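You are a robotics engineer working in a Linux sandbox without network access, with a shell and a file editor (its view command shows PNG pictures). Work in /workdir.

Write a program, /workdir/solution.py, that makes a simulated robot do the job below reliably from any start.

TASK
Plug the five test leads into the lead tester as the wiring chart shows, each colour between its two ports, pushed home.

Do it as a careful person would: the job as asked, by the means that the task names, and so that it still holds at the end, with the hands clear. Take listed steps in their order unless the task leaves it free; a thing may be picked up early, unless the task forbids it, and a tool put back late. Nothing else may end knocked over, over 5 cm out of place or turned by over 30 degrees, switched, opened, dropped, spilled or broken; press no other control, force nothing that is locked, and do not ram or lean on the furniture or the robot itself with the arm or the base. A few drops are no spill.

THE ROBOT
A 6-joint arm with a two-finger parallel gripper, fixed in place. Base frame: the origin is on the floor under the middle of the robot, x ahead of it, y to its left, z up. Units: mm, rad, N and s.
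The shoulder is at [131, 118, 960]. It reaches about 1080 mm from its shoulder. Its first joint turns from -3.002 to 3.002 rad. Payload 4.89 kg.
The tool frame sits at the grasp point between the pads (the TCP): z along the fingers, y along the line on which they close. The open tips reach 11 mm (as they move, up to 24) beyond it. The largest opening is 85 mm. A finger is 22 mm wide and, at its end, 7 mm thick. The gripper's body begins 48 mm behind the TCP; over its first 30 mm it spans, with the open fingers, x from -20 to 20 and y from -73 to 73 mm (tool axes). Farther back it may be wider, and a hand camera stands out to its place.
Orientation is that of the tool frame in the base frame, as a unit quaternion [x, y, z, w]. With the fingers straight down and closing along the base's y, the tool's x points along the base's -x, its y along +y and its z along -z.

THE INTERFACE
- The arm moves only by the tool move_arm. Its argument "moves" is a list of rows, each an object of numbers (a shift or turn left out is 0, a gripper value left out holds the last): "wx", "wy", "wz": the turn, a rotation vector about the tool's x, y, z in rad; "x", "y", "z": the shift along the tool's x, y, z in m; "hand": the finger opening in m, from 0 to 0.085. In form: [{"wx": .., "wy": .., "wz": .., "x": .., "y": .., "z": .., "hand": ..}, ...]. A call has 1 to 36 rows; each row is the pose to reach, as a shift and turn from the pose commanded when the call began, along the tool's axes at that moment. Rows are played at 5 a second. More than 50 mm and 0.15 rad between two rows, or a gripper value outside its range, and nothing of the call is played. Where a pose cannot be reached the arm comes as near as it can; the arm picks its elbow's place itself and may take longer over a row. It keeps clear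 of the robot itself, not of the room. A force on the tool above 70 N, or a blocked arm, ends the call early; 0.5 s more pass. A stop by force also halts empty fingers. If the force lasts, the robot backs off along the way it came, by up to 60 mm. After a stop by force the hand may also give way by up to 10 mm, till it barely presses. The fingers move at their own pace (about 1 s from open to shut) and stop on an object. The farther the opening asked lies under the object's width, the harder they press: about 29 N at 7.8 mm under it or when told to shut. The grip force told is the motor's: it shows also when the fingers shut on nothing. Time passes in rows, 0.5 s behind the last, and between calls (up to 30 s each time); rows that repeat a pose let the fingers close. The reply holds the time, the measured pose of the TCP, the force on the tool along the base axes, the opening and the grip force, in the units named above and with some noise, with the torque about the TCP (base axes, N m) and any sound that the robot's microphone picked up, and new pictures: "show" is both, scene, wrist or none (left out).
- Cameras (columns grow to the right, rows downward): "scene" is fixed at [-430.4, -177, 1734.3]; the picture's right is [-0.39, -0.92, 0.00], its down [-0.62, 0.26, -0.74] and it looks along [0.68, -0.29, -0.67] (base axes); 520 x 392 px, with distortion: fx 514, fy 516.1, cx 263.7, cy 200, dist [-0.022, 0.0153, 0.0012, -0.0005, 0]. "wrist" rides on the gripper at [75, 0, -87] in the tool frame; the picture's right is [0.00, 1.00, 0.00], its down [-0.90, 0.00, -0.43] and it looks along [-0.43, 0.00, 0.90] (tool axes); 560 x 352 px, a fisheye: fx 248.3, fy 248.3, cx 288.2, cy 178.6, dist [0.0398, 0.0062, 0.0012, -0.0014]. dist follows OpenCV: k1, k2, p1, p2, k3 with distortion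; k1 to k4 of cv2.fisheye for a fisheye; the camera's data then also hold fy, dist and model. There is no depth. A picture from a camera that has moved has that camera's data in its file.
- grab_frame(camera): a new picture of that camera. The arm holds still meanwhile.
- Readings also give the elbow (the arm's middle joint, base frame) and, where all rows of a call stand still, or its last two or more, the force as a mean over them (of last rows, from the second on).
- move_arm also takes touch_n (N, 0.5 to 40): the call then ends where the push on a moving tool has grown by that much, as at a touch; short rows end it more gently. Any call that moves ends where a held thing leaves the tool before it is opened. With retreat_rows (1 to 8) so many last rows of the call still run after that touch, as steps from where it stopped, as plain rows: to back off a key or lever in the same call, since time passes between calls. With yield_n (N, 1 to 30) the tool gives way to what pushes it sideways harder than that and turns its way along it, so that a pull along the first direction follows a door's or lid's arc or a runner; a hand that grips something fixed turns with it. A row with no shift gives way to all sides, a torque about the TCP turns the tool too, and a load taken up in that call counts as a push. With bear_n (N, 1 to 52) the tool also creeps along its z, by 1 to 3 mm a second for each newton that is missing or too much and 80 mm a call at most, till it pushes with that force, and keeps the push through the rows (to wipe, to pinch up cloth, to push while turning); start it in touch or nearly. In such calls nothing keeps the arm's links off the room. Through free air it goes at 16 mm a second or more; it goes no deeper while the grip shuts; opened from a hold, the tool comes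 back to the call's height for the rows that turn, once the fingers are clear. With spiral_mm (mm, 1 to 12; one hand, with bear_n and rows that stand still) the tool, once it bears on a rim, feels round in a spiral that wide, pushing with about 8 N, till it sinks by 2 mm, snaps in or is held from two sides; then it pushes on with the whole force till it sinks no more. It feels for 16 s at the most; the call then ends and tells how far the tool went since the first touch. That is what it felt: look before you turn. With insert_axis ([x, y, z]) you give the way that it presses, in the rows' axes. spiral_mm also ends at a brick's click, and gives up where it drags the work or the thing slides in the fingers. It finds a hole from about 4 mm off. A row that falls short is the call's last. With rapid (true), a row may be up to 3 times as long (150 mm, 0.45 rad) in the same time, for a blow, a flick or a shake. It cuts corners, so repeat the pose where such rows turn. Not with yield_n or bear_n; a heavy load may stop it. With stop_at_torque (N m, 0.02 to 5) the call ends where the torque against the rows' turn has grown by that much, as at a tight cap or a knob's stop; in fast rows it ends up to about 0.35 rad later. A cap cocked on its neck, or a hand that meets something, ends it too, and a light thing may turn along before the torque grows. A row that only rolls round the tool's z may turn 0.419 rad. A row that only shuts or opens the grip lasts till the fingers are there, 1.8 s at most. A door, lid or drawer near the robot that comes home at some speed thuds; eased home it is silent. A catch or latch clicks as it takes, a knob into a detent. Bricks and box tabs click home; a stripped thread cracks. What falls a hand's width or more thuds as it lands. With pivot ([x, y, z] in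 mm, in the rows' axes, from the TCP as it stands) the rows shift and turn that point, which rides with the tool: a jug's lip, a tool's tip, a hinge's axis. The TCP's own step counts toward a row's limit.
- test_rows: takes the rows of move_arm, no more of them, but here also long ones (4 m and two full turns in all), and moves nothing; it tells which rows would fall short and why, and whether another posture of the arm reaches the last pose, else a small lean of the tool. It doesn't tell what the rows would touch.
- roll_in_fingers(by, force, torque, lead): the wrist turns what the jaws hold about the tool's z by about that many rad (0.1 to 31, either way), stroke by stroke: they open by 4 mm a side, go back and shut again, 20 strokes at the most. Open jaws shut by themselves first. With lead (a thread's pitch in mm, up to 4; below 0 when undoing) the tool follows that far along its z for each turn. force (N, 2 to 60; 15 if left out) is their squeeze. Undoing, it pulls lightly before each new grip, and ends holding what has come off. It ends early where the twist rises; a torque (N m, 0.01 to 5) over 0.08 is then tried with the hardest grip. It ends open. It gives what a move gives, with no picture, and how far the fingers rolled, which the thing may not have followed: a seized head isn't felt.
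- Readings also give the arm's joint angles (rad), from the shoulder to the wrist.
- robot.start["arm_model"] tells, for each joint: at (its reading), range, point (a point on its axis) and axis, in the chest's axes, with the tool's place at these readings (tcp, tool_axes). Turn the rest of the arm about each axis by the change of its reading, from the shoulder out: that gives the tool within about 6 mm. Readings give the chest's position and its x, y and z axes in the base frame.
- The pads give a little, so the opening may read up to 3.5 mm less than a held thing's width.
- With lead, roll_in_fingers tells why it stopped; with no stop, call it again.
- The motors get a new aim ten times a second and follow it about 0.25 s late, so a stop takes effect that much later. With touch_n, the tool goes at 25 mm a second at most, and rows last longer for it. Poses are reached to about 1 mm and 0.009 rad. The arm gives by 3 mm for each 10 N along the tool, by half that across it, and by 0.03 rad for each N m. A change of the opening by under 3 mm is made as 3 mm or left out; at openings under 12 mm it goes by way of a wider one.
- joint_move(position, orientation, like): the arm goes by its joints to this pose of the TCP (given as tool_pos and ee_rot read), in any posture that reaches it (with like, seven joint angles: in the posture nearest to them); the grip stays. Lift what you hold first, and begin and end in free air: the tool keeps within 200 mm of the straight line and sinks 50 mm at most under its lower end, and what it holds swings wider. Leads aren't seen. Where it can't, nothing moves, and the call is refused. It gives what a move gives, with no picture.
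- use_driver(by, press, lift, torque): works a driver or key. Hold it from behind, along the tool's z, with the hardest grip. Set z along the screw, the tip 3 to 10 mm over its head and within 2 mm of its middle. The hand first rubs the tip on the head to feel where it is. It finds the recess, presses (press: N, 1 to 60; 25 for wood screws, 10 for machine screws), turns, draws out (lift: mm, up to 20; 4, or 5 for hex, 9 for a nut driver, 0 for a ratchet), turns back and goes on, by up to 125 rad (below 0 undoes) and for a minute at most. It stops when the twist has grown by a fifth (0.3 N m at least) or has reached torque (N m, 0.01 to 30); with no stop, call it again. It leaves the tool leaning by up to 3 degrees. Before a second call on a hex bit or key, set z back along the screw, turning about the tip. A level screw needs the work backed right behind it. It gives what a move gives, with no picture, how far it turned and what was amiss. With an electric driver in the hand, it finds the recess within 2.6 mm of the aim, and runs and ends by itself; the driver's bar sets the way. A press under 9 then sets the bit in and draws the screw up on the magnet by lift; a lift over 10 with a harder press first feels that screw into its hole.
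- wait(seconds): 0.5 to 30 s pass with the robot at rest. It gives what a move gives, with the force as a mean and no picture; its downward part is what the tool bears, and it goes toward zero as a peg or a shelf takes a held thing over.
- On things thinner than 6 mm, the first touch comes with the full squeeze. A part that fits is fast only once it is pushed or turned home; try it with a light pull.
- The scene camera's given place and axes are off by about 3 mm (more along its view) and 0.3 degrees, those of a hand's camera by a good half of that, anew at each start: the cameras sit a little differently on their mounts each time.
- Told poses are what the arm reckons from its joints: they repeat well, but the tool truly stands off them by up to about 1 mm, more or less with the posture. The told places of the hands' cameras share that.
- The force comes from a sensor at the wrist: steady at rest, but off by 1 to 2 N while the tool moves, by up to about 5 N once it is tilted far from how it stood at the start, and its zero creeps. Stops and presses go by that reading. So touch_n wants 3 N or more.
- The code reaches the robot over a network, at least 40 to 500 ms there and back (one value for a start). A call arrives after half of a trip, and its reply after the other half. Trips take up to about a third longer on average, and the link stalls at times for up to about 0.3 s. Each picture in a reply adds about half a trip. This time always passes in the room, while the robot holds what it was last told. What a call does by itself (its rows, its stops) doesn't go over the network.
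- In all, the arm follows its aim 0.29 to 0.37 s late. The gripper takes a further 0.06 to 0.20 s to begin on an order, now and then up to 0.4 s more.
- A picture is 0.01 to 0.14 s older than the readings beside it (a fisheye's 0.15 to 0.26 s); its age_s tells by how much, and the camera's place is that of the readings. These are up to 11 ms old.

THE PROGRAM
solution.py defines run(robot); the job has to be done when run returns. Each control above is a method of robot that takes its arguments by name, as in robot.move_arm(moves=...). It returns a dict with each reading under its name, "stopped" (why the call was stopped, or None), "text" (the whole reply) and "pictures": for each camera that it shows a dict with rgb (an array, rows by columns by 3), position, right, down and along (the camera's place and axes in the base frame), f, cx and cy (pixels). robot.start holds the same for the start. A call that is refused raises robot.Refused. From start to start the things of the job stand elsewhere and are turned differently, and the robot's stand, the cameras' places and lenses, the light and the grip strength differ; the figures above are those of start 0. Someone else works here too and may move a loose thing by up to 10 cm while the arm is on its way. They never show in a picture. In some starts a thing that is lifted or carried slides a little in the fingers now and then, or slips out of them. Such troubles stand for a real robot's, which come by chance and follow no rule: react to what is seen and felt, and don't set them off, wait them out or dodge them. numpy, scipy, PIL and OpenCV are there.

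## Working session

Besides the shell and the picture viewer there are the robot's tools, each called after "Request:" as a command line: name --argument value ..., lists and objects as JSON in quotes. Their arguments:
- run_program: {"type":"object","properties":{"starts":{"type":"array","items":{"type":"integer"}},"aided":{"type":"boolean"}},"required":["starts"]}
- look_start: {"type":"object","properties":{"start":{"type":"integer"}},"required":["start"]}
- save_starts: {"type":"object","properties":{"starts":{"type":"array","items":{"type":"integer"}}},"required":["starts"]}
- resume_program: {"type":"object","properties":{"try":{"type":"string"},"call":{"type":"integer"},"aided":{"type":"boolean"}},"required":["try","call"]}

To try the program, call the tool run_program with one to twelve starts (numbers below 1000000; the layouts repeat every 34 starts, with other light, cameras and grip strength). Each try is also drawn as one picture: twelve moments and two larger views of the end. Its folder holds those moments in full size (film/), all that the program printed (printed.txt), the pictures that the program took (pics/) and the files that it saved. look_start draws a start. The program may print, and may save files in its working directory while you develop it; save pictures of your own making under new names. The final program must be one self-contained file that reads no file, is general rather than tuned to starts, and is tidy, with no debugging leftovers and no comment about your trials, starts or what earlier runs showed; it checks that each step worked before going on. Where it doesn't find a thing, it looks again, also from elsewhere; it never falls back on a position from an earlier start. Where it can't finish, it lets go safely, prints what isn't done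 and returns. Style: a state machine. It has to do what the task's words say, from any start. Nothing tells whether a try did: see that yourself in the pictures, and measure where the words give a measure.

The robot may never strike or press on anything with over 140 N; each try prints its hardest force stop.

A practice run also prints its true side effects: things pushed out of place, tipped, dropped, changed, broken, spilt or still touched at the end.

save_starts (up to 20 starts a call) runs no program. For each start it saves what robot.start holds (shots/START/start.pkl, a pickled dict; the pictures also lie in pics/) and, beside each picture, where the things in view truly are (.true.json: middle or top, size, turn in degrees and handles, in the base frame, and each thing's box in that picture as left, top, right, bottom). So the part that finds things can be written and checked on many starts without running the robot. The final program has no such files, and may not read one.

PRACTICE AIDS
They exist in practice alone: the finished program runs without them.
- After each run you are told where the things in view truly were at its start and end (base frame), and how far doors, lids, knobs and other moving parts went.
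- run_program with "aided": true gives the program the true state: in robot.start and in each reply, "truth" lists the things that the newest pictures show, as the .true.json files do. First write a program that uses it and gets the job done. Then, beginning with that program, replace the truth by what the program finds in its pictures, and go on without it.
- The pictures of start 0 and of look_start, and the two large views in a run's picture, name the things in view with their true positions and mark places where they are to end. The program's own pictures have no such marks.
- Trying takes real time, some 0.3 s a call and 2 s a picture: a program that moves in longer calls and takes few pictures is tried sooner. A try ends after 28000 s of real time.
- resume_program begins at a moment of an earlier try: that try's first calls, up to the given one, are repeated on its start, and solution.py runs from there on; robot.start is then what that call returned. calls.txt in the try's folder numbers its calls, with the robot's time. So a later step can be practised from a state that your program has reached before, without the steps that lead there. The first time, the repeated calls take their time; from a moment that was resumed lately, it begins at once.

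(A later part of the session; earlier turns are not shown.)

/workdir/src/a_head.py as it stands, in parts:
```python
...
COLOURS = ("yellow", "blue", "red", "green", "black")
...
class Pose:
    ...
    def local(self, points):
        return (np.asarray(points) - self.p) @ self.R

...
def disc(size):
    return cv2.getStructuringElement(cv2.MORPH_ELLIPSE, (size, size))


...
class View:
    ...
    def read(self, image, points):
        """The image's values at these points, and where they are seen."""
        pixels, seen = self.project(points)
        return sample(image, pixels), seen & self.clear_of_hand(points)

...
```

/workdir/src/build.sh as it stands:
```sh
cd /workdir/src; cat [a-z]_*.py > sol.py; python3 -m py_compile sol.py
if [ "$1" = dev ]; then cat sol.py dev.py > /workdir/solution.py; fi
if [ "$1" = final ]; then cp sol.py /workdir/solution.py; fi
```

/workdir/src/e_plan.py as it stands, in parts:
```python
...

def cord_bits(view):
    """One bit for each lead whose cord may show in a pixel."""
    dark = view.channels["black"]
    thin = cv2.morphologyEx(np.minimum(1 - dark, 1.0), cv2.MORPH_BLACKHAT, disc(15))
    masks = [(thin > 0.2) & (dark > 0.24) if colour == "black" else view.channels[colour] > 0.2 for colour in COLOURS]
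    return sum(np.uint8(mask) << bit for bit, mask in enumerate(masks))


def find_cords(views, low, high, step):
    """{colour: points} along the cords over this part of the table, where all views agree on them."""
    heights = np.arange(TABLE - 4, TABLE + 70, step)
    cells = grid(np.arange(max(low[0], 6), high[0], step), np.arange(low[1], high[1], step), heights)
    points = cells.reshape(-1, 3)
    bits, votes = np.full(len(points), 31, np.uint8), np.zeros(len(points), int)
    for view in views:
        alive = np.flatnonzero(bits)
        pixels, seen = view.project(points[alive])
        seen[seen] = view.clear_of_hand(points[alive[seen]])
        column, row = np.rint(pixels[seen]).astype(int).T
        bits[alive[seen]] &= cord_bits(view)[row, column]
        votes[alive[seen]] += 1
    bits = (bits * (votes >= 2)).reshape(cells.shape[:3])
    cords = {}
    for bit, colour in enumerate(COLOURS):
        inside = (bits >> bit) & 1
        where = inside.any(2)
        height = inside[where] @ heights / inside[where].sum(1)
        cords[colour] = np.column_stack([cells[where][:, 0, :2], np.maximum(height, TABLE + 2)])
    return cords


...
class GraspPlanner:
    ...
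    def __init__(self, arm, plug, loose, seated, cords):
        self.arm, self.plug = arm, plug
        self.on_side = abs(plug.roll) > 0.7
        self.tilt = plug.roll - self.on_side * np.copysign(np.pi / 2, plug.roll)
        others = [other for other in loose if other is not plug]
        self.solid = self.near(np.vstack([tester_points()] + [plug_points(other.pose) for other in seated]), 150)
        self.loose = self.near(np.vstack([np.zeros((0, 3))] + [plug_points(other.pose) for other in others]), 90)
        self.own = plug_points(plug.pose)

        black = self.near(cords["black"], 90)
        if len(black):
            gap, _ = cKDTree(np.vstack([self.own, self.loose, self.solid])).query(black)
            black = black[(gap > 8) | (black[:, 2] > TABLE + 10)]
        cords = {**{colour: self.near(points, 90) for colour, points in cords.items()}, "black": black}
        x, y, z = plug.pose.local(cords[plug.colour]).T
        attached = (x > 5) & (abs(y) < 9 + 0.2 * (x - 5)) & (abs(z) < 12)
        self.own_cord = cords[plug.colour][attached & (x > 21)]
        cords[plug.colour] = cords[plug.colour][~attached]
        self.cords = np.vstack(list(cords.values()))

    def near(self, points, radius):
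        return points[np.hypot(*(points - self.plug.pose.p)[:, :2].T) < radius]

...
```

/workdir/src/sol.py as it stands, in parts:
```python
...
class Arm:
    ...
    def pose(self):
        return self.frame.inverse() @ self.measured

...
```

View /workdir/tmp/a.png

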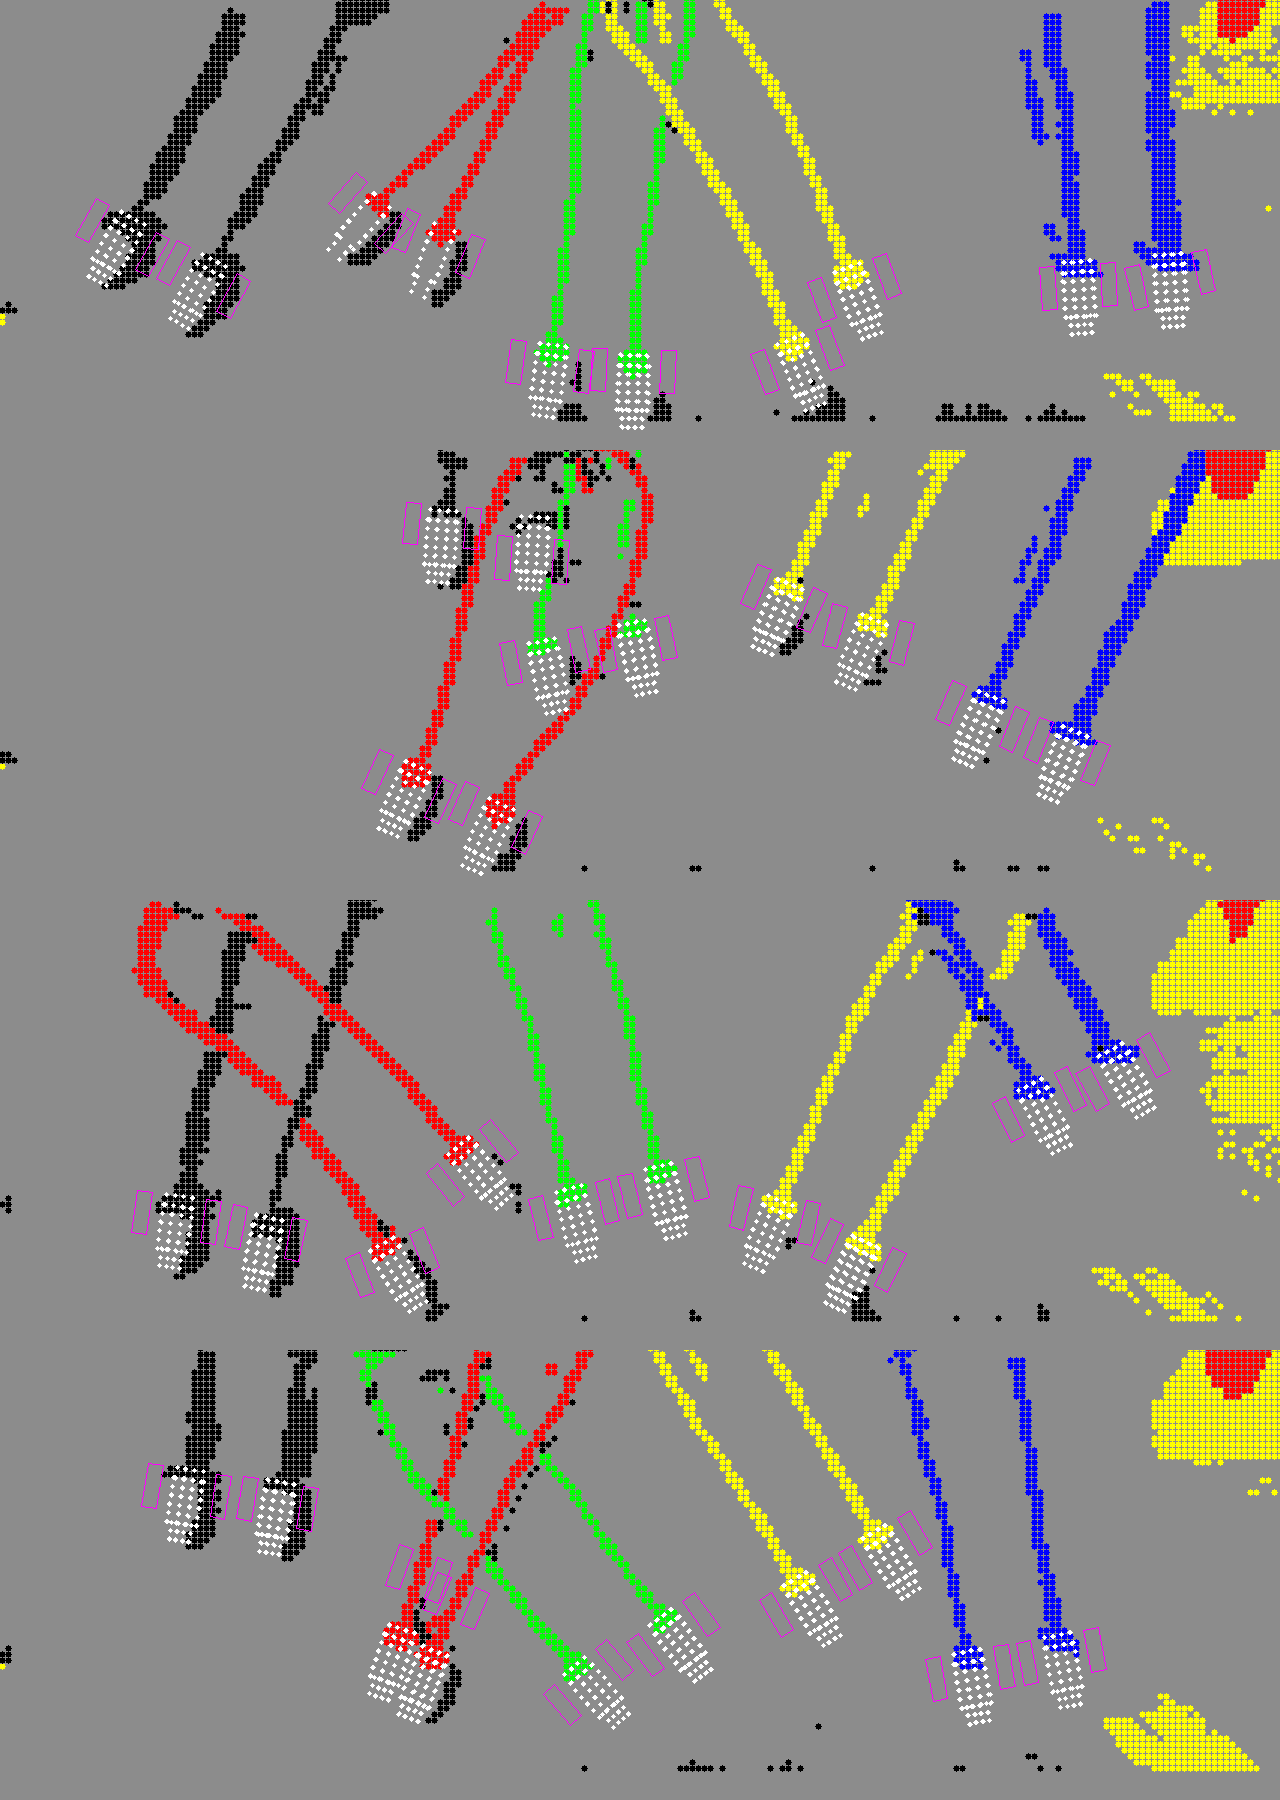

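```bash
cd /workdir/src; python3 - <<'E'
s=open('e_plan.py').read()
old=s[s.index('def cord_bits'):s.index('def find_cords')]
new='''def cord_bits(view):
    """One bit for each lead whose cord may show in a pixel."""
    channels = view.channels
    masks = {colour: channels[colour] > np.maximum(0.2, 0.42 * channels["grey"]) for colour in COLOURS[:4]}
    # A black cord is a thin dark line; a plug's shadow is told from it by being joined to the plug.
    dark = channels["black"]
    things = cv2.dilate(np.uint8(np.any([channels["white"] > 1.15, *masks.values()], axis=0)), disc(5))
    ground = np.where(things, np.float32(0.4), np.minimum(1 - dark, 1))
    thin = cv2.morphologyEx(ground, cv2.MORPH_BLACKHAT, disc(11))
    masks["black"] = ((thin > 0.18) & (dark > 0.22) & (things == 0)) | (dark > 0.56)
    return sum(np.uint8(masks[colour]) << bit for bit, colour in enumerate(COLOURS))


'''
s=s.replace(old,new)
old=s[s.index('        black = self.near(cords["black"], 90)'):s.index('        x, y, z = plug.pose.local(cords')]
new='''        cords = {colour: self.near(points, 90) for colour, points in cords.items()}
        for other in loose + seated:
            points = cords[other.colour]
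            x, y, z = other.pose.local(points).T
            cords[other.colour] = points[(abs(x - 14) > 8) | (abs(y) > 14) | (abs(z) > 16)]
'''
s=s.replace(old,new)
open('e_plan.py','w').write(s)
E
sh build.sh dev; cd ../tmp; python3 t_plan.py
```

```text
008_start3 ['blu q0.79 0.4', 'yel q0.77 0.0', 'blu q0.76 1.5', 'gre q0.76 0.0', 'gre q0.74 0.0', 'bla q0.73 1.7', 'yel q0.72 0.0', 'red q0.71 0.2', 'bla q0.70 0.1', 'red q0.69 0.0'] 2.2 0.1 0.2
008_start8 ['blu q0.82 0.0', 'bla q0.79 1.1', 'blu q0.78 0.0', 'gre q0.77 3.6', 'yel q0.75 0.0', 'yel q0.75 0.0', 'red q0.75 0.6', 'red q0.74 0.0', 'gre q0.71 0.5', 'bla q0.66 2.5'] 2.4 0.1 1.0
008_start17 ['gre q0.87 0.1', 'red q0.85 0.6', 'blu q0.83 0.0', 'red q0.82 0.0', 'bla q0.80 0.6', 'yel q0.79 1.0', 'blu q0.79 0.0', 'gre q0.79 0.0', 'yel q0.78 0.0', 'bla q0.77 0.2'] 2.1 0.1 0.1
008_start21 ['blu q0.85 0.0', 'blu q0.81 0.0', 'yel q0.81 0.0', 'yel q0.76 0.0', 'gre q0.75 0.0', 'gre q0.74 0.2', 'bla q0.73 0.0', 'bla q0.70 2.6', 'red q0.69 2.3P', 'red q0.61 2.3P'] 2.3 0.1 4.4
```

Request:
run_program --starts '[0]' --aided true

```text
start 0: the program ran to its end; ended at 1603 s after 611 calls; force stops 0; side effects: none; picture: runs/010_start0/film.png
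truly, at the start (base frame, mm): yellow test lead middle [453.0, -448.0, 743.0]; yellow lead plug middle [531.0, -541.0, 746.0], turned -151.0 degrees; yellow lead plug middle [491.0, -563.0, 746.0], turned -151.0 degrees; blue test lead middle [591.0, -413.0, 743.0]; blue lead plug middle [632.0, -527.0, 746.0], turned -171.0 degrees; blue lead plug middle [586.0, -534.0, 746.0], turned -171.0 degrees; red test lead middle [315.0, -522.0, 743.0]; red lead plug middle [363.0, -634.0, 746.0], turned -168.0 degrees; red lead plug middle [318.0, -644.0, 746.0], turned -168.0 degrees; green test lead middle [510.0, -537.0, 745.0]; green lead plug middle [541.0, -653.0, 746.0], turned -177.0 degrees; green lead plug middle [495.0, -655.0, 746.0], turned -177.0 degrees; black test lead middle [226.0, -538.0, 743.0]; black lead plug middle [259.0, -655.0, 746.0], turned -175.0 degrees; black lead plug middle [213.0, -659.0, 746.0], turned -175.0 degrees
truly, at the end (base frame, mm): yellow test lead middle [481.0, -581.0, 760.0]; yellow lead plug middle [633.0, -673.0, 780.0], turned 180.0 degrees; yellow lead plug middle [349.0, -672.0, 780.0], turned 180.0 degrees; blue test lead middle [417.0, -605.0, 761.0]; blue lead plug middle [589.0, -672.0, 780.0], turned -180.0 degrees; blue lead plug middle [262.0, -671.0, 781.0], turned 177.0 degrees; red test lead middle [417.0, -608.0, 755.0]; red lead plug middle [545.0, -672.0, 780.0], turned -180.0 degrees; red lead plug middle [435.0, -672.0, 747.0], turned -106.0 degrees; green test lead middle [346.0, -581.0, 763.0]; green lead plug middle [500.0, -672.0, 780.0], turned -178.0 degrees; green lead plug middle [217.0, -672.0, 780.0], turned 180.0 degrees; black test lead middle [383.0, -582.0, 764.0]; black lead plug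 middle [457.0, -672.0, 780.0], turned -180.0 degrees; black lead plug middle [305.0, -672.0, 780.0], turned -180.0 degrees; wiring chart middle [416.0, -913.0, 873.0], turned 180.0 degrees
Trying again: the blue plug was laid down to be taken afresh
Trying again: the red plug was laid down to be taken afresh
The plug in port 2 is not home.
The plug in port A is not home.
The plug in port B is not home.
Trying again: the red plug was laid down to be taken afresh
The plug in port C is not home.
Trying again: the fingers met something on their way down
Trying again: the black plug was laid down to be taken afresh
The plug in port E is not home.
Trying again: the fingers shut on no plug
Trying again: the fingers shut on no plug
Trying again: the fingers shut on no plug
Trying again: no way to take the red plug
Trying again: the fingers shut on no plug
Trying again: no way to take the red plug
Trying again: the fingers met something on their way down
Trying again: the fingers shut on no plug
Trying again: no way to take the red plug
Trying again: the fingers shut on no plug
Trying again: the fingers shut on no plug
Trying again: the black plug was laid down to be taken afresh
The plug in port E is not home.
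Trying again: the fingers met something on their way down
The plug in port 1 is not home.
Trying again: no way to take the red plug
Trying again: no way to take the red plug
Trying again: no way to take the red plug
Trying again: no way to take the red plug
Trying again: no way to take the red plug
Trying again: no way to take the red plug
Trying again: no way to take the red plug
Trying again: no way to take the red plug
Trying again: no way to take the red plug
Trying again: no way to take the red plug
Trying again: no way to take the red plug
Not done: red to A
STATES {'find_tester': 1, 'read_wiring': 1, 'survey': 46, 'inspect': 45, 'take': 31, 'carry': 17, 'align': 18, 'push': 16, 'release': 16, 'park': 5, 'finish': 1} pics 312 cpu 162
```

```bash
cd /workdir; ls; ls runs; ls runs/010_start0; wc -l src/*.py; wc runs/010_start0/log.txt
```

```text
pics
runs
shots
solution.py
src
start0
tmp
002_start1
004_start0
005_start0
006_start0
007_start0
008_start17
008_start21
008_start26
008_start3
008_start31
008_start8
009_start1
010_start0
calls.txt
film
film.png
log.txt
pics
pics.pkl
printed.txt
solution.py
   188 src/a_head.py
    64 src/b_edges.py
   104 src/c_tester.py
   185 src/d_plugs.py
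    58 src/dev.py
   218 src/e_plan.py
   102 src/f_arm.py
   372 src/g_job.py
  1233 src/sol.py
  2524 total
 1462 16463 86556 runs/010_start0/log.txt
```

```bash
cd /workdir; cat src/a_head.py src/b_edges.py src/c_tester.py
```

```text
"""Plugs five test leads into the lead tester as its wiring chart shows.

Once the tester is found, all work is done in its frame: the origin lies on its face, midway
along the row of ports; x points out of the face, y from the digits to the letters, z up.
A plug's frame has x towards its cord and y across its wide side, so that a plug which is
home has the tester's axes. Lengths are in mm, angles in rad.
"""
import itertools
from collections import Counter
from dataclasses import dataclass
from functools import cached_property

import cv2
import numpy as np
from scipy.optimize import linear_sum_assignment
from scipy.signal import find_peaks
from scipy.spatial import cKDTree
from scipy.spatial.transform import Rotation

COLOURS = ("yellow", "blue", "red", "green", "black")
PORT_NAMES = "12345ABCDE"
PORT_Y = np.array([-208., -164., -120., -76., -32., 32., 76., 120., 164., 208.])
TABLE = -40.0
LID = 42.0
TESTER_HALF_LENGTH = 233.0
TESTER_DEPTH = 96.0

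# A plug's parts as (middle along x, half sizes).
NOSE = (-13.75, (4.25, 5.0, 3.6))
BODY = (1.6, (11.1, 7.4, 5.6))
COLLAR = (15.3, (2.6, 6.55, 5.25))
NOSE_TIP = 18.5
HOME = 9.5

PAD = 11.0
FINGER_TIP = 24.0


# ---------------------------------------------------------------- geometry

class Pose:
    def __init__(self, p=(0, 0, 0), R=np.eye(3)):
        self.p = np.array(p, float)
        self.R = np.array(R, float)

    def __matmul__(self, other):
        return Pose(self.apply(other.p), self.R @ other.R)

    def inverse(self):
        return Pose(-self.p @ self.R, self.R.T)

    def apply(self, points):
        return np.asarray(points) @ self.R.T + self.p

    def local(self, points):
        return (np.asarray(points) - self.p) @ self.R

    def shifted(self, by):
        return Pose(self.p + by, self.R)

    def stepped(self, step):
        return self @ Pose(step[:3], turn(*step[3:]))

    def step_to(self, other):
        return np.r_[self.local(other.p), Rotation.from_matrix(self.R.T @ other.R).as_rotvec()]

    @property
    def heading(self):
        return np.arctan2(self.R[1, 0], self.R[0, 0])


def turn(x=0.0, y=0.0, z=0.0):
    return cv2.Rodrigues(np.array([x, y, z], float))[0]


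def hand_axes(heading=0.0, lean=0.0, roll=0.0):
    """Fingers down, the camera's side towards the heading and the hand leaning that way."""
    return turn(z=heading) @ turn(x=roll) @ turn(y=lean) @ np.diag([1.0, -1.0, -1.0])


def grid(*axes):
    return np.stack(np.meshgrid(*axes, indexing="ij"), -1)


def disc(size):
    return cv2.getStructuringElement(cv2.MORPH_ELLIPSE, (size, size))


def hand_underside(y, opening):
    """How far the gripper reaches along the tool's z, at each distance y from its middle."""
    tip = np.interp(opening, (28, 55, 85), (FINGER_TIP, 21, 11))
    out = np.abs(y) - opening / 2
    finger = np.interp(out, (7.5, 8.5, 12, 14, 32, 36, 58, 59),
                       (0, -9, -9, -38, -41, -60, -85, -999)) + tip
    return np.where(out < 0, -45.0, finger)


# ---------------------------------------------------------------- pictures

class View:
    """A picture with its camera, placed in a frame of choice."""

    def __init__(self, picture, frame=Pose(), tool=None, opening=85.0):
        self.picture = picture
        self.frame = frame
        self.opening = opening
        left, _, right = np.linalg.svd(
            np.column_stack([picture["right"], picture["down"], picture["along"]]))
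        self.camera = frame.inverse() @ Pose(picture["position"], left @ right)
        self.tool = tool and frame.inverse() @ tool

    def project(self, points):
        c, k = self.picture, self.picture["dist"]
        x, y, z = np.moveaxis(self.camera.local(points), -1, 0)
        if c["model"] == "fisheye":
            r = np.maximum(np.hypot(x, y), 1e-6)
            angle = np.arctan2(r, z)
            a2 = angle * angle
            scale = angle * (1 + a2 * (k[0] + a2 * (k[1] + a2 * (k[2] + a2 * k[3])))) / r
            u, v, seen = x * scale, y * scale, angle < 1.08
        else:
            seen = z > np.hypot(x, y)
            x, y = x / np.where(seen, z, np.inf), y / np.where(seen, z, np.inf)
            r2 = x * x + y * y
            scale = 1 + r2 * (k[0] + r2 * (k[1] + r2 * k[4]))
            u = x * scale + 2 * k[2] * x * y + k[3] * (r2 + 2 * x * x)
            v = y * scale + k[2] * (r2 + 2 * y * y) + 2 * k[3] * x * y
        u, v = c["cx"] + c["f"] * u, c["cy"] + c.get("fy", c["f"]) * v
        rows, columns = c["rgb"].shape[:2]
        seen &= (u > 2) & (u < columns - 3) & (v > 2) & (v < rows - 3)
        return np.stack([u, v], -1), seen

    def clear_of_hand(self, points, margin=3.0):
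        """Which points the gripper does not hide."""
        clear = np.ones(np.shape(points)[:-1], bool)
        if self.tool is None:
            return clear
        eye = self.tool.local(self.camera.p)
        ray = self.tool.local(points) - eye
        for x in (PAD + margin, 0.0, -PAD - margin):
            part = (x - eye[0]) / np.minimum(ray[..., 0], -1e-6)
            y, z = np.abs(eye[1] + part * ray[..., 1]), eye[2] + part * ray[..., 2]
            reach = np.maximum(hand_underside(y + margin, self.opening),
                               hand_underside(np.maximum(y - 3 * margin, 0), self.opening))
            clear &= (part > 1) | (z > reach + margin)
        return clear

    def read(self, image, points):
        """The image's values at these points, and where they are seen."""
        pixels, seen = self.project(points)
        return sample(image, pixels), seen & self.clear_of_hand(points)

    @cached_property
    def balanced(self):
        """The picture in units of its usual grey."""
        rgb = cv2.GaussianBlur(self.picture["rgb"].astype(np.float32), (0, 0), 0.6) + 4
        rows, columns = rgb.shape[:2]
        middle = rgb[:rows // 2:3, columns // 5:-columns // 5:3].reshape(-1, 3)
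        grey = middle.mean(1, keepdims=True)
        return rgb / (np.median(middle / grey, axis=0) * np.median(grey))

    @cached_property
    def channels(self):
        """Brightness, whiteness, and how much each pixel shows of each lead's colour."""
        grey = self.balanced.mean(2)
        plain = np.float32((np.ptp(self.balanced, axis=2) < 0.15) & (grey > 0.5) & (grey < 1.35))
        usual = ((cv2.GaussianBlur(plain * grey, (0, 0), 14) + 0.02)
                 / (cv2.GaussianBlur(plain, (0, 0), 14) + 0.02))
        red, green, blue = np.moveaxis(self.balanced, -1, 0) / usual
        return {
            "grey": grey / usual,
            "white": np.minimum(np.minimum(red, green), blue),
            "warm": 1.3 * red - 0.8 * blue,
            "yellow": np.minimum(red, green) - blue,
            "blue": blue - np.maximum(red, green),
            "red": red - 1.2 * np.maximum(green, blue) + 0.2 * blue,
            "green": 1.5 * (green - np.maximum(red, blue)),
            "black": 1 - np.maximum(np.maximum(red, green), blue),
        }


def sample(image, pixels):
    flat = pixels.reshape(-1, 2).astype(np.float32)
    padded = np.pad(flat, ((0, -len(flat) % 256), (0, 0))).reshape(-1, 256, 2)
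    values = cv2.remap(image, padded, None, cv2.INTER_LINEAR, borderMode=cv2.BORDER_REPLICATE)
    return values.reshape(-1, *image.shape[2:])[:len(flat)].reshape(pixels.shape[:-1] + image.shape[2:])


# ---------------------------------------------------------------- fitting a known shape to pictures

@dataclass
class Fit:
    pose: Pose
    quality: float
    support: float


def match_edges(view, pose, outline, reach):
    """Looks for each edge point of the outline within `reach` pixels of where the pose puts it.

    For an eye's place and an upward direction, an outline gives points, their edges' directions
    and the channel in which each edge's left side is the brighter. Returns how each point's offset changes with the pose,
    the offsets found, and how clear they are.
    """
    points, along, channels = outline(pose.local(view.camera.p), pose.R[2])
    pixels, seen = view.project(pose.apply(points + np.vstack([np.zeros(3), np.eye(3)])[:, None]))
    seen = seen[0] & view.clear_of_hand(pose.apply(points))
    points, along, channels, pixels = points[seen], along[seen], channels[seen], pixels[:, seen]
    if not len(points):
        return np.zeros((0, 6)), np.zeros(0), np.zeros(0)
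    slopes = pixels[1:] - pixels[0]
    direction = np.einsum("ni,inj->nj", along, slopes)
    length = np.linalg.norm(direction, axis=1, keepdims=True) + 1e-9
    left = direction[:, ::-1] * [1, -1] / length
    by_shift = np.einsum("nj,inj->ni", left, slopes)

    offsets = np.arange(-np.ceil(reach) - 1.5, np.ceil(reach) + 1.6, 0.5)
    probes = pixels[0][:, None] + offsets[:, None] * left[:, None]
    profile = np.empty(probes.shape[:2])
    for name in set(channels):
        profile[channels == name] = sample(view.channels[name], probes[channels == name])
    rise, offsets = profile[:, 4:] - profile[:, :-4], offsets[2:-2]
    peaks = (rise[:, 1:-1] >= rise[:, :-2]) & (rise[:, 1:-1] >= rise[:, 2:])
    merit = peaks * np.clip(rise[:, 1:-1], 0, 0.4) * np.exp(-0.7 * (offsets[1:-1] / reach) ** 2)
    best = merit.argmax(1) + 1
    before, peak, after = (rise[np.arange(len(best)), best + k] for k in (-1, 0, 1))
    found = offsets[best] + 0.25 * np.clip((after - before) / (2 * peak - before - after + 1e-6), -1, 1)
    clearness = (merit.max(1) > 0) * np.clip((peak - 0.02) / 0.13, 0, 1)
    return np.hstack([by_shift, np.cross(points, by_shift)]), found, clearness


def fit_shape(views, outline, start, spread, reaches, expected=None):
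    """The pose near `start` whose outline best meets the pictures' edges.

    `spread` tells how far it may plausibly lie from `expected`, along and about its own axes.
    """
    pose, expected = start, expected or start
    stiffness = 1 / np.square(spread)
    for reach in reaches:
        slopes, found, clearness = (np.concatenate(part) for part in
                                    zip(*(match_edges(view, pose, outline, reach) for view in views)))
        step = np.zeros(6)
        pull = stiffness * pose.step_to(expected)
        for tolerance in (0.7 * reach, 0.4 * reach, 0.25 * reach):
            weighted = slopes.T * (clearness / (0.15 * reach ** 2 + 0.15)
                                   / (1 + ((found - slopes @ step) / tolerance) ** 2) ** 2)
            step = np.linalg.solve(weighted @ slopes + np.diag(stiffness), weighted @ found + pull)
        pose = pose.stepped(step)
    agreement = clearness * np.exp(-((found - slopes @ step) / 0.8) ** 2)
    return Fit(pose, agreement.sum() / (len(agreement) + 3), agreement.sum())


# ---------------------------------------------------------------- the tester and its chart

def lid_pattern(step):
    """The dark marks on the tester's lid: a row of port names and a display."""
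    x, y = np.moveaxis(grid(np.arange(-90, -1, step), np.arange(-230, 231, step)), -1, 0)
    names = (np.abs(y[..., None] - PORT_Y).min(-1) < 10) & (abs(x + 17) < 13)
    display = (abs(y - 160) < 56) & (abs(x + 72) < 16)
    return cv2.GaussianBlur(np.float32(0.7 * names + display), (0, 0), 4 / step)


def correlate(image, pattern, floor):
    """Normalised correlation, by the pattern's first corner; the floor damps flat places."""
    pattern = pattern - pattern.mean()
    match = cv2.matchTemplate(image, pattern / np.linalg.norm(pattern), cv2.TM_CCORR)
    mean, square = (cv2.blur(a, pattern.shape[::-1], anchor=(0, 0))[:len(match), :match.shape[1]]
                    for a in (image, image * image))
    return match / np.sqrt(pattern.size * (np.maximum(square - mean * mean, 0) + floor))


def tester_guesses(view, middle, radius, lid_heights, headings):
    """Places where the view shows something like the tester's lid, as (score, pose), best first."""
    step = 5.0
    pattern = lid_pattern(step)
    name_rows = 12
    span = np.arange(-radius, radius + 1, step)
    light = np.log(view.picture["rgb"].astype(np.float32).mean(2) + 10)
    guesses = []
    for height in lid_heights:
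        top, seen = view.read(light, grid(span + middle[0], span + middle[1], [height])[:, :, 0])
        top = cv2.GaussianBlur(top, (0, 0), 0.8)
        marks = np.float32(np.clip(cv2.morphologyEx(top, cv2.MORPH_BLACKHAT, disc(11)), 0, 0.6) * seen)
        for heading in headings:
            spin = cv2.getRotationMatrix2D((radius / step, radius / step), -np.degrees(heading), 1)
            turned = cv2.warpAffine(marks, spin, marks.shape)
            whole = correlate(turned, pattern, 0.003)
            names = correlate(turned, pattern[name_rows:], 0.003)[name_rows:]
            _, score, _, (column, row) = cv2.minMaxLoc(np.minimum(whole, names) + whole + names)
            place = turn(z=heading) @ [span[row] + 90, span[column] + 230, height - LID]
            guesses.append((score / 3, Pose(place + [middle[0], middle[1], 0], turn(z=heading))))
    return sorted(guesses, key=lambda guess: -guess[0])


def face_edges():
    """Edge points of the two dark strips on the tester's face and of the ports in them."""
    boxes = [(side * 119.8, 107.5, 17.0, 22, 5) for side in (-1, 1)]
    boxes += [(y, 5.45, 3.95, 2, 2) for y in PORT_Y]
    points, along = [], []
    for middle, half_y, half_z, count_y, count_z in boxes:
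        for side in (-1, 1):
            for part in (np.arange(count_y) + 0.5) / count_y * 2 - 1:
                points.append((0, middle + part * half_y * 0.9, side * half_z))
                along.append((0, side, 0))
            for part in (np.arange(count_z) + 0.5) / count_z * 2 - 1:
                points.append((0, middle + side * half_y, part * half_z * 0.7))
                along.append((0, 0, -side))
    return np.array(points, float), np.array(along, float), np.full(len(points), "grey")


FACE_EDGES = face_edges()


def fit_tester(views, start, spread, reaches):
    return fit_shape(views, lambda eye, up: FACE_EDGES, start,
                     (spread, spread, spread, 0.002, 0.002, 0.002 * spread), reaches)


def read_chart(view):
    """The chart's wiring as {colour: (digit port, letter port)}, or None.

    Just under the chart's row of sockets, ten lines run down side by side, spaced like the ports.
    """
    slope_up = np.array([-0.6, 0, 0.8])
    up, across = np.moveaxis(grid(np.arange(-130, 131, 1.5), np.arange(-320, 321, 1.0)), -1, 0)
    votes = Counter()
    for slant in np.arange(-0.12, 0.121, 0.02):
        points = [-215, 0, 93] + (up + slant * across)[..., None] * slope_up + across[..., None] * [0, 1, 0]
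        rgb, seen = view.read(view.balanced, points)
        rgb = cv2.blur(rgb, (1, 3))
        ink = np.log(cv2.morphologyEx(rgb, cv2.MORPH_CLOSE, np.ones((1, 21))) / rgb) * seen[..., None]
        for row in ink:
            lines, _ = find_peaks(row.sum(1), prominence=0.25, distance=12)
            for first in range(len(lines) - 9):
                ten = lines[first:first + 10]
                gaps = np.diff(ten) / np.diff(PORT_Y)
                if np.ptp(gaps) < 0.3 * gaps.mean():
                    votes[wiring_of(row[ten])] += 1
    votes.pop(None, None)
    ranked = votes.most_common(2) + [(None, 0)] * 2
    if ranked[0][1] < 4 + 3 * ranked[1][1]:
        return None
    return dict(zip(COLOURS, ranked[0][0]))


def wiring_of(inks):
    """Port pairs by colour from the light that ten lines take up, if each half has every colour."""
    known = np.array([(0.12, 0.22, 0.66), (0.56, 0.34, 0.10), (0.12, 0.45, 0.43),
                      (0.48, 0.17, 0.35), (0.33, 0.33, 0.33)])
    share = inks / inks.sum(1, keepdims=True)
    nearest = np.linalg.norm(share[:, None] - known, axis=2).argmin(1).tolist()
    if len(set(nearest[:5])) < 5 or len(set(nearest[5:])) < 5:
        return None
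    return tuple((nearest.index(k), nearest.index(k, 5)) for k in range(5))
```

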